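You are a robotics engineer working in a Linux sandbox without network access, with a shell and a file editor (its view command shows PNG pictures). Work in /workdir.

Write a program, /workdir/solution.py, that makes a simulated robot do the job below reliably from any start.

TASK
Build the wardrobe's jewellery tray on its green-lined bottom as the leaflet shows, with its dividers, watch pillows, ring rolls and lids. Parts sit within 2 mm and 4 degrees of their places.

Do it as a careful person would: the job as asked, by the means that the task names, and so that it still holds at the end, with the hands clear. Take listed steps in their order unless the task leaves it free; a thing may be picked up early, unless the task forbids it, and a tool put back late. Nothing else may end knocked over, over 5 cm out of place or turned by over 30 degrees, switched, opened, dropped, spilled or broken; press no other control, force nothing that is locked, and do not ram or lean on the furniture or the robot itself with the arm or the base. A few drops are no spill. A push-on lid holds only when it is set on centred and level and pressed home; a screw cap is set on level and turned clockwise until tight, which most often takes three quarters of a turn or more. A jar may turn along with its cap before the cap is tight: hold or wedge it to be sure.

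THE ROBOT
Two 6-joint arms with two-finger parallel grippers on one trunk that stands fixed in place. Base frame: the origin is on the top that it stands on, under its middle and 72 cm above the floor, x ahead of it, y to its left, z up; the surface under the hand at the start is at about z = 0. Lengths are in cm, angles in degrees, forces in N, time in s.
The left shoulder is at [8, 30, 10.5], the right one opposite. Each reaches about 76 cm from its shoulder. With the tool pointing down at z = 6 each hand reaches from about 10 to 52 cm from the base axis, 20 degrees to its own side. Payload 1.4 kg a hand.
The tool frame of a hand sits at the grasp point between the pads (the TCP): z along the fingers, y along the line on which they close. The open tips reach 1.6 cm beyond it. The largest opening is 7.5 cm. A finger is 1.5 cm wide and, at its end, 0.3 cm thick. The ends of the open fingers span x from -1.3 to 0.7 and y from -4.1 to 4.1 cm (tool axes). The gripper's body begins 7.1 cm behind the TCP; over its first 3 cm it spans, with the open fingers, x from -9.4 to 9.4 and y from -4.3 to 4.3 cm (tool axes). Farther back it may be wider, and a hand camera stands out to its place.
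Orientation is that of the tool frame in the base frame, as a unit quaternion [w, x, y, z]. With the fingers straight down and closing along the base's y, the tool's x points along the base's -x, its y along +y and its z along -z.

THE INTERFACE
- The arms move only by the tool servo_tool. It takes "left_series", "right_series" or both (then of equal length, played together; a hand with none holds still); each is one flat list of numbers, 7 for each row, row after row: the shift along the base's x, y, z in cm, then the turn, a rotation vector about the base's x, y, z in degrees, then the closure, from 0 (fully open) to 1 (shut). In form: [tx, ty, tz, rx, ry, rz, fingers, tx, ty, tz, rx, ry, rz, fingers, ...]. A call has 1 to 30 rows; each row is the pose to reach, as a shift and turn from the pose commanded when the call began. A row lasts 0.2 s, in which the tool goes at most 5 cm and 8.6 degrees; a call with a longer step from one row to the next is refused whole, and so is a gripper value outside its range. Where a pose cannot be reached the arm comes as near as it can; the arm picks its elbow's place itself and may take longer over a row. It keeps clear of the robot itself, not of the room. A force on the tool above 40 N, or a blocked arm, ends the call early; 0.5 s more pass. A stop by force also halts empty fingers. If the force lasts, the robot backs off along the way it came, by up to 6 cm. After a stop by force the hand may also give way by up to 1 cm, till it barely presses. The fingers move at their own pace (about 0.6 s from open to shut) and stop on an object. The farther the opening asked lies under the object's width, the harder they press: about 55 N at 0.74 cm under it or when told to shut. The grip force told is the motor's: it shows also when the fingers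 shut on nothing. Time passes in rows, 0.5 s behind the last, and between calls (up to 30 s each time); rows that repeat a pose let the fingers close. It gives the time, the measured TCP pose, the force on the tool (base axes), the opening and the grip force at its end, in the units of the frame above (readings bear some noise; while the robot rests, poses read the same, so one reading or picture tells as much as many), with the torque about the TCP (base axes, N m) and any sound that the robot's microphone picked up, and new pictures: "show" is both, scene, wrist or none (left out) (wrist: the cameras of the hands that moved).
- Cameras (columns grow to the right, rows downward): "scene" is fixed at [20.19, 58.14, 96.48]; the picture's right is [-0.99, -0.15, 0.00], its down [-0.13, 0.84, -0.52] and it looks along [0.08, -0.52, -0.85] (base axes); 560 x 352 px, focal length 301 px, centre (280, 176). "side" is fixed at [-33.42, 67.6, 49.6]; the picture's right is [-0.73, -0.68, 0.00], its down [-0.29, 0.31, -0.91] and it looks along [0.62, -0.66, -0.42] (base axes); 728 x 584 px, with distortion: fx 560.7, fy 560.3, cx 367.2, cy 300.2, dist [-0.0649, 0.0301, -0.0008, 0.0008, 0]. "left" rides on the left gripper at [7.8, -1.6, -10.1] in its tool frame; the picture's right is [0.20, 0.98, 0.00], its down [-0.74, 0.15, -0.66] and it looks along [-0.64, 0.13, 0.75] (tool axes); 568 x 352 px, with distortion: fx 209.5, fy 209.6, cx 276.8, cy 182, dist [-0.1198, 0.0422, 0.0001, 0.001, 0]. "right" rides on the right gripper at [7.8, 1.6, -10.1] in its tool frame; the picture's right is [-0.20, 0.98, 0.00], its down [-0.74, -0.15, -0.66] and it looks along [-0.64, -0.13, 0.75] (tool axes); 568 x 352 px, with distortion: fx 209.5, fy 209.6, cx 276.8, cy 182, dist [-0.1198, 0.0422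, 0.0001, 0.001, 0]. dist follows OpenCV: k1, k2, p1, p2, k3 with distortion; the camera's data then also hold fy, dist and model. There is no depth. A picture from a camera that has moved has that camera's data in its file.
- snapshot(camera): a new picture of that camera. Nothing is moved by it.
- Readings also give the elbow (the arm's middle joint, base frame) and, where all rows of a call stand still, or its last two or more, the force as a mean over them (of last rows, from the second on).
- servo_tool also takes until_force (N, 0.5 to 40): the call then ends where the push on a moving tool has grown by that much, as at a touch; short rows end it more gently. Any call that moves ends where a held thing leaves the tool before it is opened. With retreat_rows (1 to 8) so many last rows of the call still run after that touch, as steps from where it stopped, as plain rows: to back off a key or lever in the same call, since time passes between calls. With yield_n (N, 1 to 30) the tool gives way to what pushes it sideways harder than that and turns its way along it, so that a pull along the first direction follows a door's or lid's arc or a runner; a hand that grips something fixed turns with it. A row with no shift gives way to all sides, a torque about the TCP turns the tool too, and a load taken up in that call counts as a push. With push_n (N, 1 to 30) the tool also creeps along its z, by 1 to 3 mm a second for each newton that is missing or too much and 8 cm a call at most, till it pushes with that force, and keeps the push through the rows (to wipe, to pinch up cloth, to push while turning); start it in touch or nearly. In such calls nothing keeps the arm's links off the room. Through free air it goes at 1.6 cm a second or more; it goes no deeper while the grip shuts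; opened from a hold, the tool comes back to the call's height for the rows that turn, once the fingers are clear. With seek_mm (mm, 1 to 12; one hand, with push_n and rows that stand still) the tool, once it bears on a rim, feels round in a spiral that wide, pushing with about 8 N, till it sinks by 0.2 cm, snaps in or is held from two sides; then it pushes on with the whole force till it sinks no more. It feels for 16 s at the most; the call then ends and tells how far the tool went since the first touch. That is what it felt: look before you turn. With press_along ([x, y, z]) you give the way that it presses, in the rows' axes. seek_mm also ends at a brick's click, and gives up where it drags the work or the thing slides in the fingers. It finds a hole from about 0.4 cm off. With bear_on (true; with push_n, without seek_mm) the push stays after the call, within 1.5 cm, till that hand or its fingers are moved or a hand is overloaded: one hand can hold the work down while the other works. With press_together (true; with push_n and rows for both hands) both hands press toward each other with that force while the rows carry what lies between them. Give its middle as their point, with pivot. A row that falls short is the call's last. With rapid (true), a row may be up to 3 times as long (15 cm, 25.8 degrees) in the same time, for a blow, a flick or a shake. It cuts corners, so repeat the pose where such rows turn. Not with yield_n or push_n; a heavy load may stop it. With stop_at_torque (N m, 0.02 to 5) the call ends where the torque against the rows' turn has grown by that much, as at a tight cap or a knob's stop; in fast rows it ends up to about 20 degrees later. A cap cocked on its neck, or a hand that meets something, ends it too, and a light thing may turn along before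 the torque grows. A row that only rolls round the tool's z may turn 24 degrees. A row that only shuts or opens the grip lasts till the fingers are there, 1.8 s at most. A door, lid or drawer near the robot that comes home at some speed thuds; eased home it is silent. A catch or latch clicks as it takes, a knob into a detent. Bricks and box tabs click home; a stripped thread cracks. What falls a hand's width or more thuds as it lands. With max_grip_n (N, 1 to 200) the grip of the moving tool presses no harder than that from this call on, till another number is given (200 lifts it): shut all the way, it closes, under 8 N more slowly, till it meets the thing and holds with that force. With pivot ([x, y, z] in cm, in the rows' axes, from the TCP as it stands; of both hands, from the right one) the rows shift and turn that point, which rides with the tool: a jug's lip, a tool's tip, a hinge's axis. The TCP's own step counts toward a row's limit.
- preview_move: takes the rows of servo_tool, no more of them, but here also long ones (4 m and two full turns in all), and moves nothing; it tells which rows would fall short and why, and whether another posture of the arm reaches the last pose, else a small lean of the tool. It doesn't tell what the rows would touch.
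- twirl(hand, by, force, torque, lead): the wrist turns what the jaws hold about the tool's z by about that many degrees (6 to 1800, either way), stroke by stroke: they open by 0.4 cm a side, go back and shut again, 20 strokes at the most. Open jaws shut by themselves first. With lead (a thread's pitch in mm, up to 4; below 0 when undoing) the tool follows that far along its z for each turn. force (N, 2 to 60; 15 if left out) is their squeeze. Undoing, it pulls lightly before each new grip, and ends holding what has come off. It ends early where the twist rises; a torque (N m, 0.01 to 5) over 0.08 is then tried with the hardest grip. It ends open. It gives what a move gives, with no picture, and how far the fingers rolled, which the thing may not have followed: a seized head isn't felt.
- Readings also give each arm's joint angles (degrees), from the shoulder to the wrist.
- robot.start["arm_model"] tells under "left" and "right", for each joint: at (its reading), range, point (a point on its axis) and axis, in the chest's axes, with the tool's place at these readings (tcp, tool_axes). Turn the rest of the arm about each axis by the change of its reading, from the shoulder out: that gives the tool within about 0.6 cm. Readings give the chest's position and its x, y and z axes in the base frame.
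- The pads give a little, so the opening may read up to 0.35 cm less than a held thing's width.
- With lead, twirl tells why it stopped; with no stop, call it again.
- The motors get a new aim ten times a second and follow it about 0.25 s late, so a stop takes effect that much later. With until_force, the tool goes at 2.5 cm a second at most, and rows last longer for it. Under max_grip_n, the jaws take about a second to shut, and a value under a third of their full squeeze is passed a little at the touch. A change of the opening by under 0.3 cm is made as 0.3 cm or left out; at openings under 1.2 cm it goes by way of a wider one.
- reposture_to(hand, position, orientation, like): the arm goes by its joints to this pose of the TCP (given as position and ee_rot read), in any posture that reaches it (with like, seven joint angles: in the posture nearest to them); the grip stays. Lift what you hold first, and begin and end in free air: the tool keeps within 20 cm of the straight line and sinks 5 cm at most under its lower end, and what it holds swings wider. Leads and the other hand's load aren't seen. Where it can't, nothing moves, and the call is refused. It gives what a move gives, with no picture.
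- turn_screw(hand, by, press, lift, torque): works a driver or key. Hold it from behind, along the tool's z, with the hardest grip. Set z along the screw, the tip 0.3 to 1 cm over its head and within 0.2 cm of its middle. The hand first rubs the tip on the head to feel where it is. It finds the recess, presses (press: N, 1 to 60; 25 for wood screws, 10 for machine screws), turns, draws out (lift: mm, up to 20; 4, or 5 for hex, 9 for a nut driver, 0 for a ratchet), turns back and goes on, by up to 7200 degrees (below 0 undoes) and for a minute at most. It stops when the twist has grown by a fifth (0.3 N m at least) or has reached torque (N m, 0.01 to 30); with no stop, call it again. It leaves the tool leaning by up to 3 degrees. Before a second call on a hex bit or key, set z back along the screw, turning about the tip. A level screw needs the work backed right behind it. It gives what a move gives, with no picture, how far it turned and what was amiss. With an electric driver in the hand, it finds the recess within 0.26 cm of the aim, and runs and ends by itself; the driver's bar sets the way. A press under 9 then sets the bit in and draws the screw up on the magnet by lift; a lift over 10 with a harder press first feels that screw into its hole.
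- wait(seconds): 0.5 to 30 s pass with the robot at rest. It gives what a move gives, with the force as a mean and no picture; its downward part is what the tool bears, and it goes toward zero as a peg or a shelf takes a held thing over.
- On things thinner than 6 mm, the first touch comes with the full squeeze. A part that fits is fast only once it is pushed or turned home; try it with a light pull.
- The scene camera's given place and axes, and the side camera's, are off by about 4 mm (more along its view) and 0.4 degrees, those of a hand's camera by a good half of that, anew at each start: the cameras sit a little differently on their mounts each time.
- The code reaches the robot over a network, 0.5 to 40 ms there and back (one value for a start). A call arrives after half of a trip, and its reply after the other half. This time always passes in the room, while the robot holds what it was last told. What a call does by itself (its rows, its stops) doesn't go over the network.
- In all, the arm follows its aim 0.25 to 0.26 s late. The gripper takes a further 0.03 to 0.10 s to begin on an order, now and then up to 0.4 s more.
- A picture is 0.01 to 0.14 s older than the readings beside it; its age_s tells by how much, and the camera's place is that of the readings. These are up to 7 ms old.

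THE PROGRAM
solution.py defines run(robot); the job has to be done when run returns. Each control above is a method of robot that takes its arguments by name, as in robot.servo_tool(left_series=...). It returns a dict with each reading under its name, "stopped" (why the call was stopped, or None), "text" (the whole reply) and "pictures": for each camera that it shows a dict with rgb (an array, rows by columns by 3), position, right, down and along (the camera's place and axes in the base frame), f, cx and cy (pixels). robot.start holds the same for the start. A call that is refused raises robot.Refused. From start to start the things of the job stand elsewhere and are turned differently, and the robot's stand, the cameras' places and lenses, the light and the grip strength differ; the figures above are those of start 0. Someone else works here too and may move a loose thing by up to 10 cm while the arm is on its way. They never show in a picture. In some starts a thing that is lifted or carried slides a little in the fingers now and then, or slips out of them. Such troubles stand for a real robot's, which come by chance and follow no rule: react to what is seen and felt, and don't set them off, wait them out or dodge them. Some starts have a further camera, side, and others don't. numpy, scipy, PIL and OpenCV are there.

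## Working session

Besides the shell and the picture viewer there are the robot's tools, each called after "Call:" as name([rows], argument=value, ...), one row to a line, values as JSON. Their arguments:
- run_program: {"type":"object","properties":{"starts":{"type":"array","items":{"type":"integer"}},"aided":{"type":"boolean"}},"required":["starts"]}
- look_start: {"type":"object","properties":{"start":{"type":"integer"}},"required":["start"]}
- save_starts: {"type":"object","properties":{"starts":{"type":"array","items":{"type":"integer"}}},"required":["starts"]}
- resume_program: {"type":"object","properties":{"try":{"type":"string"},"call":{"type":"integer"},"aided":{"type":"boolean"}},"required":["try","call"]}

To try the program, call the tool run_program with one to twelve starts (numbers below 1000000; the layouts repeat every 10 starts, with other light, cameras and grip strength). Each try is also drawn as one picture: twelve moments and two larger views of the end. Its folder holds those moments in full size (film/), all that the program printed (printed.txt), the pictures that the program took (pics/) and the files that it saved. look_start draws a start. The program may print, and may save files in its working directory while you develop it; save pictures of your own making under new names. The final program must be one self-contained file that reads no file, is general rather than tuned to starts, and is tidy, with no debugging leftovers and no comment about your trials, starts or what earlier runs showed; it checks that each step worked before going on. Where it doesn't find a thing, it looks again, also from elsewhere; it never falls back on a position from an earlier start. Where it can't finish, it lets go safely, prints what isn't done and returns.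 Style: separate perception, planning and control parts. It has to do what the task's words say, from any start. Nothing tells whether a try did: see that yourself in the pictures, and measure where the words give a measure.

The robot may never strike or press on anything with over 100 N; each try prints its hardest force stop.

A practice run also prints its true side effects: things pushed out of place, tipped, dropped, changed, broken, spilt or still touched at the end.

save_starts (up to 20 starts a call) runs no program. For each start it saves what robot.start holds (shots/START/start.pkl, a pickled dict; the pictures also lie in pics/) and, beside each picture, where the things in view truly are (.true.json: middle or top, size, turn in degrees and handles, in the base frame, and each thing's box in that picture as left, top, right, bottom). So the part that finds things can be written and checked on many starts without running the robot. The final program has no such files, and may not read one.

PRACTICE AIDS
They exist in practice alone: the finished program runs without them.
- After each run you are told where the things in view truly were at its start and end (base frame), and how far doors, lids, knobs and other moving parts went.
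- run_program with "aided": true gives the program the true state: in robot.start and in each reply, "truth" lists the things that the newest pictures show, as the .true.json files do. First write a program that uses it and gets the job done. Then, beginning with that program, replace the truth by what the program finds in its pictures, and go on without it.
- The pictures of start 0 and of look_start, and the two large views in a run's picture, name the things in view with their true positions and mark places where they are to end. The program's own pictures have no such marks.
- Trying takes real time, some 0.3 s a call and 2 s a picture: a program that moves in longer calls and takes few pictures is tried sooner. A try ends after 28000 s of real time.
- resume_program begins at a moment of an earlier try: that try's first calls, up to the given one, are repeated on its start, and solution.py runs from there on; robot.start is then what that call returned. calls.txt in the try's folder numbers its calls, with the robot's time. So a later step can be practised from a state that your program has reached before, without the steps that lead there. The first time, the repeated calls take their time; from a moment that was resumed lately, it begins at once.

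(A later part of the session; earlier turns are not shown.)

Call:
run_program(starts=[64,66,67,68,69,75], aided=true)

```text
start 64: the program ran to its end; ended at 1443 s after 595 calls; force stops 1, the hardest at 42 N; side effects: none; picture: runs/018_start64/film.png
truly, at the start (base frame, cm): lined tray bottom middle [48.2, 24.6, 1.2], turned -169.0 degrees; long tray wall middle [14.0, 55.0, 3.2], turned -85.0 degrees; short tray wall middle [30.7, 2.2, 3.2], turned 176.0 degrees; long divider middle [23.0, 55.7, 2.7], turned -85.0 degrees; short divider middle [30.0, -6.7, 2.7], turned -4.0 degrees; watch pillow middle [37.9, 64.1, 1.9], turned 127.0 degrees; ring roll middle [28.4, -19.5, 1.6], turned 148.0 degrees; cell lid middle [14.1, 1.4, 1.3], turned 105.0 degrees; long tray wall middle [18.5, 55.3, 3.2], turned 95.0 degrees; short tray wall middle [30.3, -2.2, 3.2], turned -4.0 degrees; long divider middle [27.5, 56.1, 2.7], turned -85.0 degrees; short divider middle [29.7, -11.2, 2.7], turned -4.0 degrees; watch pillow middle [15.2, 19.8, 1.9], turned 97.0 degrees; ring roll middle [31.5, -27.4, 1.6], turned 20.0 degrees; cell lid middle [42.8, -10.1, 1.3], turned -93.0 degrees; leaflet middle [59.9, -10.0, 11.8], turned -90.0 degrees
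truly, at the end (base frame, cm): lined tray bottom middle [41.7, 22.4, 1.2], turned -163.0 degrees; long tray wall middle [50.7, 54.4, 0.6], turned -148.0 degrees; short tray wall middle [56.0, 26.9, 3.1], turned 91.0 degrees; long divider middle [42.2, 25.5, 3.0], turned -163.0 degrees; short divider middle [38.7, 21.4, 3.0], turned -80.0 degrees; watch pillow middle [37.9, 64.1, 1.9], turned 127.0 degrees; ring roll middle [42.5, 23.5, 2.8], turned -169.0 degrees; cell lid middle [14.1, 1.4, 1.3], turned 105.0 degrees; long tray wall middle [44.4, 13.9, 3.5], turned 17.0 degrees; short tray wall middle [30.8, 19.0, 3.5], turned -80.0 degrees; long divider middle [43.2, 19.8, 3.0], turned -163.0 degrees; short divider middle [46.7, 23.9, 3.0], turned -80.0 degrees; watch pillow middle [15.2, 19.8, 1.9], turned 97.0 degrees; ring roll middle [31.5, -27.4, 1.6], turned 20.0 degrees; cell lid middle [42.8, -10.1, 1.3], turned -93.0 degrees; long board holder middle [20.7, 55.5, 1.1], turned -85.0 degrees
Trouble: the short wall does not go in.
Trouble: a ring roll does not lie in its cell.
Trouble: the left arm was stopped: stopped in row 6 (left hand): the force on the tool passed its limit at 42 N (the readings are from after the stop); the commanded pose is now the measured one.
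Trouble: the long wall does not go in.
Trouble: the left arm was stopped: out of reach.
Trouble: the long wall does not go in.
Trouble: the left arm was stopped: stopped in row 9 (left hand): the arm was blocked; the commanded pose is now the measured one.
Trouble: the long wall is not where it was.
undone ['long wall', 'short wall', 'short divider', 'short divider', 'ring roll', 'ring roll', 'watch pillow', 'watch pillow', 'lid', 'lid'] troubles 7

start 66: the program ran to its end; ended at 1485 s after 596 calls; force stops 0; side effects: none; picture: runs/018_start66/film.png
truly, at the start (base frame, cm): lined tray bottom middle [33.1, 22.5, 1.2], turned -90.0 degrees; long tray wall middle [4.0, 63.7, 0.6], turned -107.0 degrees; short tray wall middle [18.2, -0.2, 3.2], turned -162.0 degrees; long divider middle [17.1, 53.4, 2.7], turned -113.0 degrees; short divider middle [20.9, -8.8, 2.7], turned 18.0 degrees; watch pillow middle [51.7, 55.1, 1.9], turned 94.0 degrees; ring roll middle [7.6, 14.4, 1.6], turned -151.0 degrees; cell lid middle [44.7, 2.5, 1.3], turned -92.0 degrees; long tray wall middle [13.0, 55.2, 3.2], turned 67.0 degrees; short tray wall middle [19.6, -4.5, 3.2], turned 18.0 degrees; long divider middle [21.3, 51.7, 2.7], turned -113.0 degrees; short divider middle [22.3, -13.1, 2.7], turned 18.0 degrees; watch pillow middle [49.8, 42.2, 1.9], turned 2.0 degrees; ring roll middle [40.4, -23.4, 1.6], turned -69.0 degrees; cell lid middle [36.0, -8.7, 1.3], turned -77.0 degrees; short board holder middle [20.2, -6.7, 1.1], turned -72.0 degrees
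truly, at the end (base frame, cm): lined tray bottom middle [33.0, 22.5, 1.2], turned -90.0 degrees; long tray wall middle [42.0, 22.5, 3.5], turned 90.0 degrees; short tray wall middle [33.0, 35.0, 3.5], turned 180.0 degrees; long divider middle [35.9, 22.6, 3.0], turned 90.0 degrees; short divider middle [33.0, 26.8, 3.0], turned 180.0 degrees; watch pillow middle [33.1, 30.8, 3.1], turned 90.0 degrees; ring roll middle [34.3, 22.5, 2.8], turned 90.0 degrees; cell lid middle [38.9, 22.6, 5.5], turned -90.0 degrees; long tray wall middle [24.1, 22.6, 3.5], turned -90.0 degrees; short tray wall middle [33.0, 10.1, 3.5], turned 0.0 degrees; long divider middle [30.1, 22.6, 3.0], turned 90.0 degrees; short divider middle [33.0, 18.4, 3.0], turned 180.0 degrees; watch pillow middle [33.0, 14.3, 3.1], turned -91.0 degrees; ring roll middle [31.8, 22.6, 2.8], turned 89.0 degrees; cell lid middle [27.3, 22.6, 5.5], turned 90.0 degrees; long board holder middle [15.7, 54.0, 1.1], turned -112.0 degrees
Trouble: the long divider has shifted in the fingers.
Trouble: the long divider has shifted in the fingers.
Trouble: a long divider does not sit in its place.
Trouble: a short divider is missing.
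Trouble: the short divider is not where it was.
Trouble: a short wall does not sit in its place.
undone [] troubles 6

start 67: the program ran to its end; ended at 1295 s after 556 calls; force stops 0; side effects: none; picture: runs/018_start67/film.png
truly, at the start (base frame, cm): lined tray bottom middle [40.6, 27.2, 1.2], turned 5.0 degrees; long tray wall middle [24.4, 55.3, 3.2], turned -91.0 degrees; short tray wall middle [30.1, 2.6, 3.2], turned -177.0 degrees; long divider middle [33.4, 55.2, 2.7], turned -91.0 degrees; short divider middle [30.5, -6.4, 2.7], turned 3.0 degrees; watch pillow middle [47.4, 43.9, 1.9], turned -162.0 degrees; ring roll middle [12.5, 7.3, 1.6], turned -129.0 degrees; cell lid middle [43.5, 3.0, 1.3], turned -90.0 degrees; long tray wall middle [4.4, 46.9, 2.3], turned 143.0 degrees; short tray wall middle [30.3, -1.9, 3.2], turned 3.0 degrees; long divider middle [37.9, 55.1, 2.7], turned -91.0 degrees; short divider middle [30.7, -10.9, 2.7], turned 3.0 degrees; watch pillow middle [57.0, 56.4, 1.9], turned -31.0 degrees; ring roll middle [28.3, -30.1, 1.6], turned -122.0 degrees; cell lid middle [34.6, -21.2, 1.3], turned -179.0 degrees; long board holder middle [31.2, 55.2, 1.1], turned -91.0 degrees
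truly, at the end (base frame, cm): lined tray bottom middle [39.3, 26.4, 1.2], turned 6.0 degrees; long tray wall middle [38.3, 35.3, 3.5], turned -174.0 degrees; short tray wall middle [26.9, 25.1, 3.5], turned -84.0 degrees; long divider middle [39.0, 29.3, 3.0], turned -174.0 degrees; short divider middle [35.1, 26.0, 3.0], turned -84.0 degrees; watch pillow middle [31.2, 25.5, 3.1], turned -174.0 degrees; ring roll middle [39.2, 27.8, 2.8], turned 6.0 degrees; cell lid middle [38.7, 32.2, 5.5], turned 6.0 degrees; long tray wall middle [40.3, 17.6, 3.5], turned 6.0 degrees; short tray wall middle [51.6, 27.8, 3.5], turned 96.0 degrees; long divider middle [39.6, 23.6, 3.0], turned -174.0 degrees; short divider middle [43.5, 26.9, 3.0], turned -84.0 degrees; watch pillow middle [47.5, 27.4, 3.1], turned 6.0 degrees; ring roll middle [39.4, 25.2, 2.8], turned 6.0 degrees; cell lid middle [40.0, 20.7, 5.5], turned -174.0 degrees; long board holder middle [31.1, 55.2, 1.1], turned -90.0 degrees
Trouble: the lid is not where it was.
undone [] troubles 1

start 68: the program ran to its end; ended at 1158 s after 493 calls; force stops 0; side effects: none; picture: runs/018_start68/film.png
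truly, at the start (base frame, cm): lined tray bottom middle [26.5, 22.7, 1.2], turned 86.0 degrees; long tray wall middle [8.7, 52.5, 2.3], turned 55.0 degrees; short tray wall middle [25.9, 2.3, 3.2], turned -176.0 degrees; long divider middle [31.0, 56.9, 2.7], turned -98.0 degrees; short divider middle [26.4, -6.7, 2.7], turned 4.0 degrees; watch pillow middle [43.2, 55.2, 1.9], turned -92.0 degrees; ring roll middle [30.9, -23.0, 1.6], turned -39.0 degrees; cell lid middle [43.5, 3.0, 1.3], turned -90.0 degrees; long tray wall middle [53.4, 37.3, 2.3], turned 96.0 degrees; short tray wall middle [26.2, -2.2, 3.2], turned 4.0 degrees; long divider middle [35.4, 56.2, 2.7], turned -98.0 degrees; short divider middle [26.7, -11.2, 2.7], turned 4.0 degrees; watch pillow middle [60.9, 51.3, 1.9], turned -114.0 degrees; ring roll middle [41.9, -28.8, 1.6], turned -38.0 degrees; cell lid middle [43.4, -10.5, 1.3], turned -96.0 degrees; long board holder middle [28.7, 57.2, 1.1], turned -98.0 degrees
truly, at the end (base frame, cm): lined tray bottom middle [26.6, 22.8, 1.2], turned 86.0 degrees; long tray wall middle [35.5, 22.1, 3.5], turned 86.0 degrees; short tray wall middle [27.5, 35.1, 3.5], turned 176.0 degrees; long divider middle [29.5, 22.5, 3.0], turned 86.0 degrees; short divider middle [26.3, 18.5, 3.0], turned -4.0 degrees; watch pillow middle [26.1, 14.6, 3.1], turned 86.0 degrees; ring roll middle [27.9, 22.7, 2.8], turned 86.0 degrees; cell lid middle [32.3, 22.3, 5.5], turned -94.0 degrees; long tray wall middle [17.7, 23.4, 3.5], turned -94.0 degrees; short tray wall middle [25.7, 10.4, 3.5], turned -4.0 degrees; long divider middle [23.7, 23.0, 3.0], turned 86.0 degrees; short divider middle [26.9, 26.9, 3.0], turned 176.0 degrees; watch pillow middle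 [27.2, 30.9, 3.1], turned -94.0 degrees; ring roll middle [25.3, 22.9, 2.8], turned 86.0 degrees; cell lid middle [20.8, 23.2, 5.5], turned -94.0 degrees; long board holder middle [28.6, 57.2, 1.1], turned -98.0 degrees
truly, parts that move: brown sample box right back ear turns from 90 (shut) to 0 (open) degrees: 0 at the start, 0 to 0 on the way, 0 at the end
undone [] troubles 0

start 69: the program ran to its end; ended at 1319 s after 608 calls; force stops 0; side effects: none; picture: runs/018_start69/film.png
truly, at the start (base frame, cm): lined tray bottom middle [29.0, 20.0, 1.2], turned 10.0 degrees; long tray wall middle [18.8, 54.4, 3.2], turned -86.0 degrees; short tray wall middle [23.7, -7.1, 3.2], turned 158.0 degrees; long divider middle [27.8, 55.1, 2.7], turned -86.0 degrees; short divider middle [20.2, -15.4, 2.7], turned -22.0 degrees; watch pillow middle [44.2, 57.1, 1.9], turned 3.0 degrees; ring roll middle [23.7, -33.7, 1.6], turned -156.0 degrees; cell lid middle [38.7, -2.1, 1.3], turned -90.0 degrees; long tray wall middle [1.6, 49.1, 2.3], turned 73.0 degrees; short tray wall middle [21.9, -11.2, 3.2], turned -22.0 degrees; long divider middle [32.3, 55.4, 2.7], turned -86.0 degrees; short divider middle [18.5, -19.6, 2.7], turned -22.0 degrees; watch pillow middle [49.4, 38.7, 1.9], turned 69.0 degrees; ring roll middle [36.7, -23.7, 1.6], turned 46.0 degrees; cell lid middle [38.6, -12.0, 1.3], turned -92.0 degrees; leaflet middle [56.3, -17.4, 11.8], turned -93.0 degrees
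truly, at the end (base frame, cm): lined tray bottom middle [29.4, 18.4, 1.2], turned 12.0 degrees; long tray wall middle [31.2, 9.7, 3.5], turned 12.0 degrees; short tray wall middle [41.5, 21.0, 3.5], turned 102.0 degrees; long divider middle [30.0, 15.6, 3.0], turned -168.0 degrees; short divider middle [25.2, 17.6, 3.0], turned -78.0 degrees; watch pillow middle [44.2, 57.1, 1.9], turned 3.0 degrees; ring roll middle [23.7, -33.7, 1.6], turned -156.0 degrees; cell lid middle [38.7, -2.1, 1.3], turned -90.0 degrees; long tray wall middle [27.5, 27.2, 3.5], turned -168.0 degrees; short tray wall middle [17.2, 15.9, 3.5], turned -78.0 degrees; long divider middle [28.8, 21.3, 3.0], turned -168.0 degrees; short divider middle [33.5, 19.3, 3.0], turned -78.0 degrees; watch pillow middle [49.4, 38.7, 1.9], turned 69.0 degrees; ring roll middle [36.7, -23.7, 1.6], turned 46.0 degrees; cell lid middle [38.6, -12.0, 1.3], turned -92.0 degrees; long board holder middle [25.4, 54.9, 1.1], turned -86.0 degrees
truly, parts that move: brown sample box right lid wing turns from 90 (shut) to 0 (open) degrees: 0 at the start, 0 to 0 on the way, 0 at the end
Trouble: the long wall is not where it was.
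Trouble: the long wall is not where it was.
Trouble: the long wall is not where it was.
Trouble: the long wall is not where it was.
Trouble: the long divider is not where it was.
Trouble: the long divider has shifted in the fingers.
Trouble: a long divider does not sit in its place.
undone ['short divider', 'ring roll', 'ring roll', 'watch pillow', 'watch pillow', 'lid', 'lid'] troubles 7

start 75: the program ran to its end; ended at 1424 s after 589 calls; force stops 0; side effects: none; picture: runs/018_start75/film.png
truly, at the start (base frame, cm): lined tray bottom middle [31.9, 22.5, 1.2], turned -91.0 degrees; long tray wall middle [22.3, 54.4, 3.2], turned -87.0 degrees; short tray wall middle [36.0, -2.6, 3.2], turned 154.0 degrees; long divider middle [31.2, 54.9, 2.7], turned -87.0 degrees; short divider middle [32.0, -10.7, 2.7], turned -26.0 degrees; watch pillow middle [56.2, 55.5, 1.9], turned -123.0 degrees; ring roll middle [16.1, 16.5, 1.6], turned -71.0 degrees; cell lid middle [54.0, 25.8, 1.3], turned 145.0 degrees; long tray wall middle [5.8, 53.2, 2.3], turned 45.0 degrees; short tray wall middle [34.0, -6.6, 3.2], turned -26.0 degrees; long divider middle [35.7, 55.1, 2.7], turned -87.0 degrees; short divider middle [30.1, -14.7, 2.7], turned -26.0 degrees; watch pillow middle [53.5, 35.9, 1.9], turned -76.0 degrees; ring roll middle [21.2, -26.4, 1.6], turned 171.0 degrees; cell lid middle [41.5, -28.6, 1.3], turned 71.0 degrees; short board holder middle [33.0, -8.6, 1.1], turned -116.0 degrees
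truly, at the end (base frame, cm): lined tray bottom middle [32.0, 22.5, 1.2], turned -91.0 degrees; long tray wall middle [40.9, 22.3, 3.5], turned 89.0 degrees; short tray wall middle [32.1, 34.9, 3.5], turned 179.0 degrees; long divider middle [34.8, 22.4, 3.0], turned 89.0 degrees; short divider middle [32.0, 26.7, 3.0], turned -1.0 degrees; watch pillow middle [31.7, 14.2, 3.1], turned 89.0 degrees; ring roll middle [30.7, 22.6, 2.8], turned -91.0 degrees; cell lid middle [26.2, 22.5, 5.5], turned 88.0 degrees; long tray wall middle [23.1, 22.6, 3.5], turned -91.0 degrees; short tray wall middle [31.7, 10.0, 3.5], turned -1.0 degrees; long divider middle [29.0, 22.5, 3.0], turned 89.0 degrees; short divider middle [31.9, 18.3, 3.0], turned -1.0 degrees; watch pillow middle [32.1, 30.8, 3.1], turned -91.0 degrees; ring roll middle [33.2, 22.5, 2.8], turned -91.0 degrees; cell lid middle [37.8, 22.3, 5.5], turned 89.0 degrees; long board holder middle [28.9, 54.7, 1.1], turned -87.0 degrees
Trouble: a short divider does not sit in its place.
Trouble: the short divider is not where it was.
Trouble: the short divider is not where it was.
Trouble: a long divider does not sit in its place.
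Trouble: the lid is not where it was.
undone [] troubles 5
```

```bash
cd /workdir; cat > dev/lg.sh <<'E'
#!/bin/bash
# lg.sh run from to : log lines between two call numbers, without lead lines
awk -F'[][|]' -v a=$2 -v b=$3 '$2>=a && $2<=b' /workdir/runs/$1*/log.txt | grep -vE "${4:-lead|CHECKPOINT}" | sed 's/^\[\([0-9]*\)|\([0-9]*\)|[0-9]*\] */\1|\2 /; s/ tilt / t/; s/ view left / L /; s/ view right / R /' | cut -c1-${5:-200}
E
chmod +x dev/lg.sh; for s in 64 66 67 69 75; do echo == $s; grep -E "TROUBLE|CRASH|REPLY|AGAIN|END|PULL" runs/018_start$s/log.txt | cut -c1-150; done; grep -h "  press" runs/018_start*/log.txt | awk '{printf $3" "}'
```

```text
== 64
[103|46|270] PULL 48.67 24.05 1.20
[119|53|300] PULLED 41.79 23.81 1.30 9.52
[163|72|399]   push_home 0 3.83 3.79 AGAIN
[165|73|406]   push_home 1 3.76 3.78 AGAIN
[167|74|414]   push_home 2 3.71 3.78 AGAIN
[169|75|421]   push_home 3 3.70 3.82 AGAIN
[169|75|421] TROUBLE the short wall does not go in
[177|77|437] REPLY None | heard: thud, thud
[277|119|681]   push_home 0 3.09 2.93 AGAIN
[332|141|810]   lower 0 3.17 AGAIN
[338|144|825]   lower 1 3.20 AGAIN
[358|152|868] TROUBLE a ring roll does not lie in its cell
[427|177|1039] REPLY stopped in row 6 (left hand): the force on the tool passed its limit at 42 N (the readings are from after the stop); the commande
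[427|177|1039] TROUBLE the left arm was stopped: stopped in row 6 (left hand): the force on the tool passed its limit at 42 N (the readings are from a
[448|186|1089]   start_near_end 0 0.06 -0.94 AGAIN
[455|189|1109]   start_near_end 1 0.09 -0.97 AGAIN
[462|192|1129]   start_near_end 2 0.09 -1.15 AGAIN
[469|195|1148]   start_near_end 3 0.14 -0.98 AGAIN
[476|198|1168]   start_near_end 4 0.15 -1.11 AGAIN
[476|198|1168] TROUBLE the long wall does not go in
[482|199|1179] REPLY None | left hand out of reach, approached as far as the arm can: row 1 (row 1: joint 4 at its end (1 is at the shoulder); short b
[482|199|1179] TROUBLE the left arm was stopped: out of reach
[522|216|1252]   start_near_end 0 0.20 -0.69 AGAIN
[529|219|1272]   start_near_end 1 0.20 -0.81 AGAIN
[536|222|1292]   start_near_end 2 0.21 -0.87 AGAIN
[543|225|1312]   start_near_end 3 0.25 -0.85 AGAIN
[550|228|1332]   start_near_end 4 0.27 -0.85 AGAIN
[550|228|1332] TROUBLE the long wall does not go in
[571|237|1387]   start_near_end 0 -3.33 -2.65 AGAIN
[578|240|1408]   start_near_end 1 -2.82 -6.13 AGAIN
[583|242|1420] REPLY stopped in row 9 (left hand): the arm was blocked; the commanded pose is now the measured one | left hand out of reach, approache
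[583|242|1420] TROUBLE the left arm was stopped: stopped in row 9 (left hand): the arm was blocked; the commanded pose is now the measured one
[593|245|1438] TROUBLE the long wall is not where it was
[595|245|1443] END 2446s
== 66
[105|44|276]   start_near_end 0 0.01 -0.72 AGAIN
[186|76|472] TROUBLE the long divider has shifted in the fingers
[230|93|582] TROUBLE the long divider has shifted in the fingers
[322|128|828] TROUBLE a long divider does not sit in its place
[351|140|900] TROUBLE a short divider is missing
[368|146|977] TROUBLE the short divider is not where it was
[580|227|1454] TROUBLE a short wall does not sit in its place
[596|232|1485] END 2010s
== 67
[85|39|216]   start_near_end 0 0.02 -0.84 AGAIN
[119|53|301]   start_near_end 0 0.23 -0.74 AGAIN
[136|59|349] PULL 40.70 27.33 1.25
[148|64|370] PULLED 39.39 26.51 1.24 6.27
[245|104|600]   push_home 0 4.50 4.30 AGAIN
[468|190|1096] TROUBLE the lid is not where it was
[556|222|1295] END 1747s
== 69
[59|28|156]   start_near_end 0 0.15 -0.68 AGAIN
[76|34|204] PULL 28.97 20.40 1.21
[87|39|224] TROUBLE the long wall is not where it was
[101|44|251] PULL 29.00 20.23 1.21
[113|49|275] PULLED 29.01 20.09 1.33 10.31
[113|49|275] PULL 29.01 20.09 1.33
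[125|54|294] PULLED 29.03 20.07 1.27 10.29
[125|54|294] PULL 29.03 20.07 1.27
[137|59|312] PULLED 29.04 19.98 1.31 10.49
[137|59|312] PULL 29.04 19.98 1.31
[149|64|331] PULLED 29.06 19.93 1.26 10.49
[149|64|331] PULL 29.06 19.93 1.26
[161|69|350] PULLED 29.07 19.78 1.28 10.77
[161|69|350] PULL 29.07 19.78 1.28
[173|74|369] PULLED 29.12 19.67 1.25 10.89
[173|74|369] PULL 29.12 19.67 1.25
[185|79|388] PULLED 29.10 19.56 1.28 11.09
[185|79|388] PULL 29.10 19.56 1.28
[197|84|407] PULLED 29.13 19.52 1.28 11.14
[197|84|407] PULL 29.13 19.52 1.28
[209|89|426] PULLED 29.13 19.43 1.35 11.28
[236|100|487] PULL 29.17 19.39 1.27
[248|105|508] PULLED 29.19 19.33 1.31 11.55
[248|105|508] PULL 29.19 19.33 1.31
[257|109|522] TROUBLE the long wall is not where it was
[272|114|552] PULL 29.25 19.15 1.20
[284|119|576] PULLED 29.26 19.03 1.25 11.73
[284|119|576] PULL 29.26 19.03 1.25
[293|123|590] TROUBLE the long wall is not where it was
[306|128|611] PULL 29.28 18.97 1.25
[318|133|634] PULLED 29.31 18.87 1.25 11.72
[318|133|634] PULL 29.31 18.87 1.25
[327|137|648] TROUBLE the long wall is not where it was
[455|187|952] TROUBLE the long divider is not where it was
[482|198|1014] TROUBLE the long divider has shifted in the fingers
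[603|247|1304] TROUBLE a long divider does not sit in its place
[608|247|1319] END 1707s
== 75
[132|57|345]   push_home 0 4.52 4.31 AGAIN
[230|95|586] TROUBLE a short divider does not sit in its place
[244|101|614] TROUBLE the short divider is not where it was
[259|107|658] TROUBLE the short divider is not where it was
[304|125|772] TROUBLE a long divider does not sit in its place
[465|188|1115]   lower 0 2.41 AGAIN
[529|212|1260] TROUBLE the lid is not where it was
[589|233|1424] END 1851s
6.21 6.07 5.94 3.99 3.99 4.63 4.63 4.02 4.02 4.61 4.74 4.19 4.15 4.73 4.69 4.10 4.12 4.70 4.78 
```

```bash
cd /workdir; dev/lg.sh 018_start64 80 200 CHECKPOINT 210
```

```text
80|37 L swa  134/0.79,18/0.87 moved 0.02 0.2 T(-0.3 0.5 -0.0 t0) |
81|37 lead 12  dq 0.00 -0.47 -0.19 -0.06 0.14 -0.19 q 49 34 76 68 88 47 F 0 0 0 w 3.46
82|38 L swa  135/0.72,18/0.77 moved 0.01 0.1 T(-0.3 0.5 0.0 t0) |
83|38 gripped 0.95
84|38 lead 10  dq 0.05 -0.36 0.65 -0.42 0.21 0.20 q 49 34 61 84 88 47 F -2 2 -2 w 0.95
85|39 L swa H 74/0.83,13/0.93 moved 0.08 0.4 T(-0.3 0.5 -0.0 t0) | sho0.6
87|40 L swa H 50/0.85,10/0.96 moved 0.06 0.3 T(-0.4 0.5 0.1 t4) |
88|40 lead 12  dq 0.02 0.27 -0.14 0.06 -0.17 0.05 q 14 10 95 73 82 -63 F -1 0 -1 w 0.95
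89|41 L swa H 50/0.83,9/0.88 moved 0.01 0.0 T(-0.5 0.4 -0.0 t5) |
90|41 lead 9  dq 0.02 -0.01 0.33 -0.06 -0.02 -0.02 q 14 10 96 73 82 -63 F -1 0 -2 w 0.95
91|42 L swa H 48/0.84,7/0.91 moved 0.01 0.0 T(-0.4 0.4 0.1 t5) |
92|42 lead 29 T dq -0.01 -0.12 -0.77 0.76 0.06 0.13 q 14 10 99 69 82 -62 F 1 0 1 w 0.95
93|43 L swa H 47/0.85,6/0.96 moved 0.01 0.1 T(-0.4 0.4 0.0 t5) |
93|43 start_near_end 0 0.99 -0.43 ok
95|43 lead 56 T dq -0.16 -0.17 -0.49 0.59 -0.17 -0.14 q 17 12 100 69 86 -60 F -1 1 0 w 0.95
96|44 L swa H 46/0.84,6/0.96 moved 0.01 0.1 T(-0.5 0.4 0.0 t1) |
96|44 start_far_end 0 1.66 1.59 ok
97|44 lead 29 T dq -0.05 -0.64 -0.90 1.17 -0.18 0.22 q 17 13 105 62 86 -60 F 1 -1 2 w 0.95
98|45 L swa H 42/0.86,2/0.96 moved 0.02 0.1 T(-0.4 0.5 0.1 t1) |
98|45 push_home 0 4.70 4.57 ok
98|45 RELEASE short wall -0.04 -0.06 -0.13 -0.43 -0.01 0.06
99|45 lead 4 T dq 0.07 0.01 -0.27 0.24 0.15 0.07 q 17 13 105 62 86 -60 F 2 0 0 w 0.95
101|45 lead 7  dq 0.06 0.14 0.19 -0.15 -0.03 0.05 q 16 12 98 70 86 -60 F -1 1 -2 w 1.94
103|46 L swa  119/0.94,5/0.93 moved 0.01 0.1 T(-0.4 0.4 -0.1 t1) |
103|46 PLACED lwa 0.03 ok; lwa 0.02 ok; swa 0.00 ok;
103|46 PULL 48.67 24.05 1.20
105|47 L swa  77/0.92,7/0.77 moved 0.01 0.0 T(-0.4 0.4 -0.1 t1) |
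106|47 lead 15  dq -0.01 -0.33 -0.31 0.14 0.06 -0.03 q 17 13 100 68 87 -59 F 1 0 1 w 3.46
107|48 L swa  113/0.82,8/0.86 moved 0.03 0.1 T(-0.4 0.4 -0.0 t1) |
108|48 lead 12  dq -0.08 -0.09 -0.32 0.15 -0.09 0.02 q 17 14 105 62 87 -59 F 1 -1 0 w 3.46
109|49 L swa  107/0.73,7/0.76 moved 0.02 0.1 T(-0.4 0.4 -0.0 t1) |
110|49 gripped 0.91
111|49 lead 13 T dq -0.23 0.51 -0.65 -3.37 1.11 -0.71 q 19 9 111 57 88 -58 F 4 0 0 w 0.95
112|50 L swa  43/0.83,2/0.31 moved 0.02 0.1 T(-0.3 0.4 0.1 t2) | lwa0.4 lwa0.4
113|50 lead 13 T dq -0.36 0.38 -0.40 -2.65 0.76 -0.84 q 21 3 118 57 88 -56 F 3 0 0 w 0.95
114|51 L swa  42/0.83,2/0.74 moved 0.04 0.2 T(-0.3 0.4 -0.1 t1) |
115|51 lead 13 T dq -0.31 0.48 -0.47 -2.41 0.78 -0.95 q 23 -2 123 58 88 -54 F 4 0 0 w 0.95
116|52 L swa  41/0.87,2/0.94 moved 0.02 0.1 T(-0.4 0.5 -0.1 t1) |
118|52 lead 6  dq -0.20 0.45 0.64 -0.50 0.17 -0.17 q 23 -4 117 69 87 -53 F 0 0 -1 w 2.43
119|53 L swa  94/0.93,6/0.70 moved 0.03 0.1 T(-0.5 0.5 0.1 t0) |
119|53 PULLED 41.79 23.81 1.30 9.52
119|53 TAKE short wall left 30.98 1.81 3.19 stand t0 at 0.00 0.00 4.00
121|54 L swa  91/0.77,9/0.99 moved 0.05 0.0 T(-0.3 0.5 0.0 t0) |
122|54 lead 15  dq -0.12 0.07 0.30 -0.20 -0.14 0.04 q 43 30 78 73 87 41 F 0 -1 0 w 3.46
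123|55 L swa  123/0.73,9/0.98 moved 0.01 0.1 T(-0.3 0.5 0.0 t0) |
124|55 lead 12  dq 0.09 -0.16 0.07 -0.16 0.00 -0.04 q 43 30 83 66 87 41 F 2 0 0 w 3.46
125|56 L swa  137/0.65,9/0.78 133/0.66,7/0.87 moved 0.01 0.1 T(-0.3 0.5 0.0 t0) |
126|56 gripped 0.91
127|56 lead 10  dq -0.07 0.24 0.44 -0.30 0.03 -0.02 q 43 30 68 82 87 41 F -3 2 -2 w 0.91
128|57 L swa H 77/0.89,5/0.95 moved 0.09 0.2 T(-0.3 0.5 0.0 t1) |
128|57 STAND 42.01 46.48 0.00 116.69
130|58 L swa H 75/0.74,5/0.80 moved 0.03 0.0 T(-0.5 0.5 0.1 t1) |
131|58 lead 14  dq 0.07 0.06 0.07 0.04 -0.02 -0.01 q -20 30 84 66 88 -81 F -2 0 -1 w 0.91
132|59 L swa H 75/0.71,5/0.81 moved 0.01 0.0 T(-0.6 0.5 0.0 t0) |
133|59 lead 8 T dq -0.02 -0.42 -0.18 0.24 -0.17 -0.16 q -20 30 86 64 88 -81 F 0 0 1 w 0.91
135|59 lead 6  dq -0.04 0.60 0.79 -0.72 0.01 0.23 q -20 29 80 71 89 -80 F 0 0 -2 w 3.34
136|60 L swa  118/0.78,12/0.75 moved 0.02 0.1 T(-0.6 0.5 0.1 t0) |
136|60 TAKE short wall left 42.08 46.49 2.25 fit t30 at -1.60 0.00 4.00
139|61 L swa  77/0.92,11/0.97 moved 0.06 0.3 T(-0.6 0.5 0.0 t0) |
140|61 lead 15  dq -0.03 -0.11 -0.04 0.08 0.00 -0.13 q -44 36 81 72 60 74 F 1 2 1 w 3.34
141|62 L swa  112/0.62,9/0.84 113/0.62,11/0.82 moved 0.02 0.1 T(-0.5 0.5 0.0 t0) |
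142|62 lead 12  dq -0.11 0.12 -0.19 0.26 0.07 -0.07 q -42 37 86 66 60 76 F -2 -2 0 w 3.34
143|63 L swa  105/0.64,10/0.74 105/0.63,10/0.77 moved 0.02 0.3 T(-0.6 0.5 0.0 t0) | lho0.5
144|63 lead 9  dq 0.04 0.31 -0.03 -0.15 -0.02 0.25 q -41 37 86 65 59 76 F 0 0 -1 w 3.34
145|64 L swa  108/0.66,11/0.71 107/0.66,10/0.73 moved 0.01 0.1 T(-0.6 0.5 0.0 t0) | lho0.5
146|64 lead 9  dq 0.01 0.24 0.11 -0.02 -0.09 -0.26 q -41 37 86 65 59 76 F 0 0 -1 w 3.34
147|65 L swa  103/0.62,12/0.79 104/0.62,12/0.79 moved 0.01 0.0 T(-0.6 0.5 0.0 t0) | lho0.5
148|65 gripped 0.91
149|65 lead 10  dq -0.05 0.85 -0.02 0.01 0.22 -0.06 q -41 34 75 80 60 76 F 0 0 0 w 0.91
150|66 L swa H 62/0.85,4/1.00 moved 0.04 0.1 T(-0.4 0.4 -0.0 t0) |
152|67 L swa H 40/0.81,4/1.00 moved 0.02 0.1 T(-0.3 0.6 -0.0 t5) |
153|67 lead 9  dq -0.05 0.30 -0.66 0.55 0.36 -0.05 q -8 47 50 82 63 95 F -5 -2 -3 w 0.91
154|68 L swa H 40/0.79,4/1.00 moved 0.01 0.0 T(-0.4 0.6 0.0 t5) |
155|68 lead 9  dq 0.08 0.01 0.31 -0.09 0.13 0.10 q -8 47 51 81 63 95 F -4 -1 -4 w 0.91
156|69 L swa H 41/0.77,4/0.99 moved 0.01 0.0 T(-0.4 0.5 0.0 t5) |
157|69 lead 29 T dq -0.01 0.18 -0.74 0.43 -0.20 -0.23 q -8 46 56 77 62 95 F 2 0 0 w 0.91
158|70 L swa H 39/0.79,4/1.00 moved 0.03 0.0 T(-0.4 0.6 0.1 t4) |
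158|70 start_near_end 0 1.14 -0.20 ok
160|70 lead 56 T dq 0.03 0.19 0.19 -0.32 0.39 0.19 q -9 47 61 72 58 93 F 3 0 1 w 0.91
161|71 L swa H 39/0.80,4/1.00 moved 0.03 0.0 T(-0.4 0.6 0.0 t0) |
161|71 start_far_end 0 2.31 2.19 ok
162|71 lead 29 T dq -0.03 -1.21 -1.19 1.54 0.07 -0.18 q -9 46 65 67 58 93 F 2 0 5 w 0.91
163|72 L swa H 35/0.81,0/0.00 moved 0.03 0.0 T(-0.4 0.6 0.1 t1) |
163|72 push_home 0 3.83 3.79 AGAIN
164|72 lead 29 T dq -0.10 -1.84 -1.13 1.82 -0.08 -0.18 q -10 46 66 67 58 93 F -2 -1 6 w 0.91
165|73 L swa H 35/0.77,0/0.00 moved 0.03 0.0 T(-0.4 0.6 0.1 t1) |
165|73 push_home 1 3.76 3.78 AGAIN
166|73 lead 29 T dq 0.01 -2.67 -0.79 1.84 -0.23 0.16 q -9 45 67 66 58 93 F 1 0 8 w 0.95
167|74 L swa H 35/0.78,0/0.00 moved 0.03 0.0 T(-0.4 0.5 0.0 t1) |
167|74 push_home 2 3.71 3.78 AGAIN
168|74 lead 29 T dq -0.14 -2.52 -2.03 3.24 -0.31 0.05 q -10 46 66 66 58 94 F 4 1 11 w 0.95
169|75 L swa H 34/0.80,0/0.00 moved 0.01 0.0 T(-0.5 0.5 0.1 t1) |
169|75 push_home 3 3.70 3.82 AGAIN
169|75 TROUBLE the short wall does not go in
169|75 RECOVER
172|75 lead 10  dq -0.13 0.53 0.59 -0.73 0.02 -0.36 q -10 47 57 76 58 93 F -3 -1 -3 w 0.91
177|77 REPLY None | heard: thud, thud
182|80 sift 5 lwa0.38/415 swa0.64/190 ldi0.63/44 ldi0.43/38 lho0.66/157
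182|80 FOUND swa(19,52,24.7)~ ldi(28,56,2.7) ldi(23,55,2.7) sdi(30,-7,2.8) sdi(30,-12,2.8) rro(29,-20,1.7) rro(32,-28,1.7) wpi(16,19,1.9) wpi(38,64,1.9) lli(43,-11,1.4) lli(14,1,1.4) bbo(42,24,1.3) lho(21,55,1.
184|81 L swa H 40/0.83,4/1.00 moved 0.02 0.0 T(-0.4 0.5 0.1 t4) | lwa0.3
185|81 lead 9  dq -0.10 0.45 -0.64 0.26 -0.01 -0.21 q -8 47 50 82 62 95 F 1 1 -1 w 0.91
186|82 L swa H 41/0.75,4/1.00 moved 0.01 0.0 T(-0.4 0.5 0.1 t4) | lwa0.3
187|82 lead 9  dq 0.00 0.01 -0.03 0.18 -0.02 0.23 q -8 46 51 81 62 96 F 3 0 0 w 0.91
188|83 L swa H 41/0.81,4/1.00 moved 0.01 0.0 T(-0.5 0.5 0.1 t4) | lwa0.3
189|83 lead 29 T dq -0.03 -0.16 0.21 -0.16 -0.09 0.10 q -8 46 57 76 62 95 F 1 0 0 w 0.91
190|84 L swa H 39/0.85,4/1.00 moved 0.01 0.0 T(-0.4 0.5 0.2 t4) | lwa0.3
190|84 start_near_end 0 1.33 -0.00 ok
192|84 lead 56 T dq 0.02 -0.30 0.86 -0.72 0.31 0.24 q -9 46 62 72 58 94 F -1 -1 -2 w 0.91
193|85 L swa H 39/0.85,4/1.00 moved 0.01 0.0 T(-0.4 0.5 0.1 t0) | lwa0.4 swa0.5
193|85 start_far_end 0 2.21 2.12 ok
194|85 lead 29 T dq -0.01 -0.91 0.11 0.24 -0.39 0.13 q -9 46 67 66 58 94 F -1 1 1 w 0.91
195|86 L swa H 36/0.85,0/0.00 moved 0.00 0.0 T(-0.4 0.5 0.2 t1) | lwa0.3
195|86 push_home 0 4.49 4.66 ok
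195|86 RELEASE short wall -0.03 -0.10 -0.07 -0.57 -0.43 0.22
196|86 lead 4 T dq 0.10 -0.16 0.16 -0.17 0.07 0.04 q -9 46 67 65 58 94 F 6 2 0 w 0.91
198|86 lead 6  dq 0.11 0.01 0.52 -0.64 -0.12 0.17 q -12 46 60 74 57 91 F 4 2 -1 w 1.94
200|87 L swa  120/0.86,1/0.50 moved 0.05 0.2 T(-0.3 0.5 -0.0 t0) | lwa0.3 swa0.6
200|87 PLACED lwa 0.05 ok; lwa 0.03 E(-2.5 -16.1 -2.6 t90); swa 0.00 ok; swa 0.05 E(0.5 0.1 0.1 tilt 0);
200|87 TAKE long divider left 23.44 55.51 2.72 fit t0 at -6.20 0.00 3.10
```

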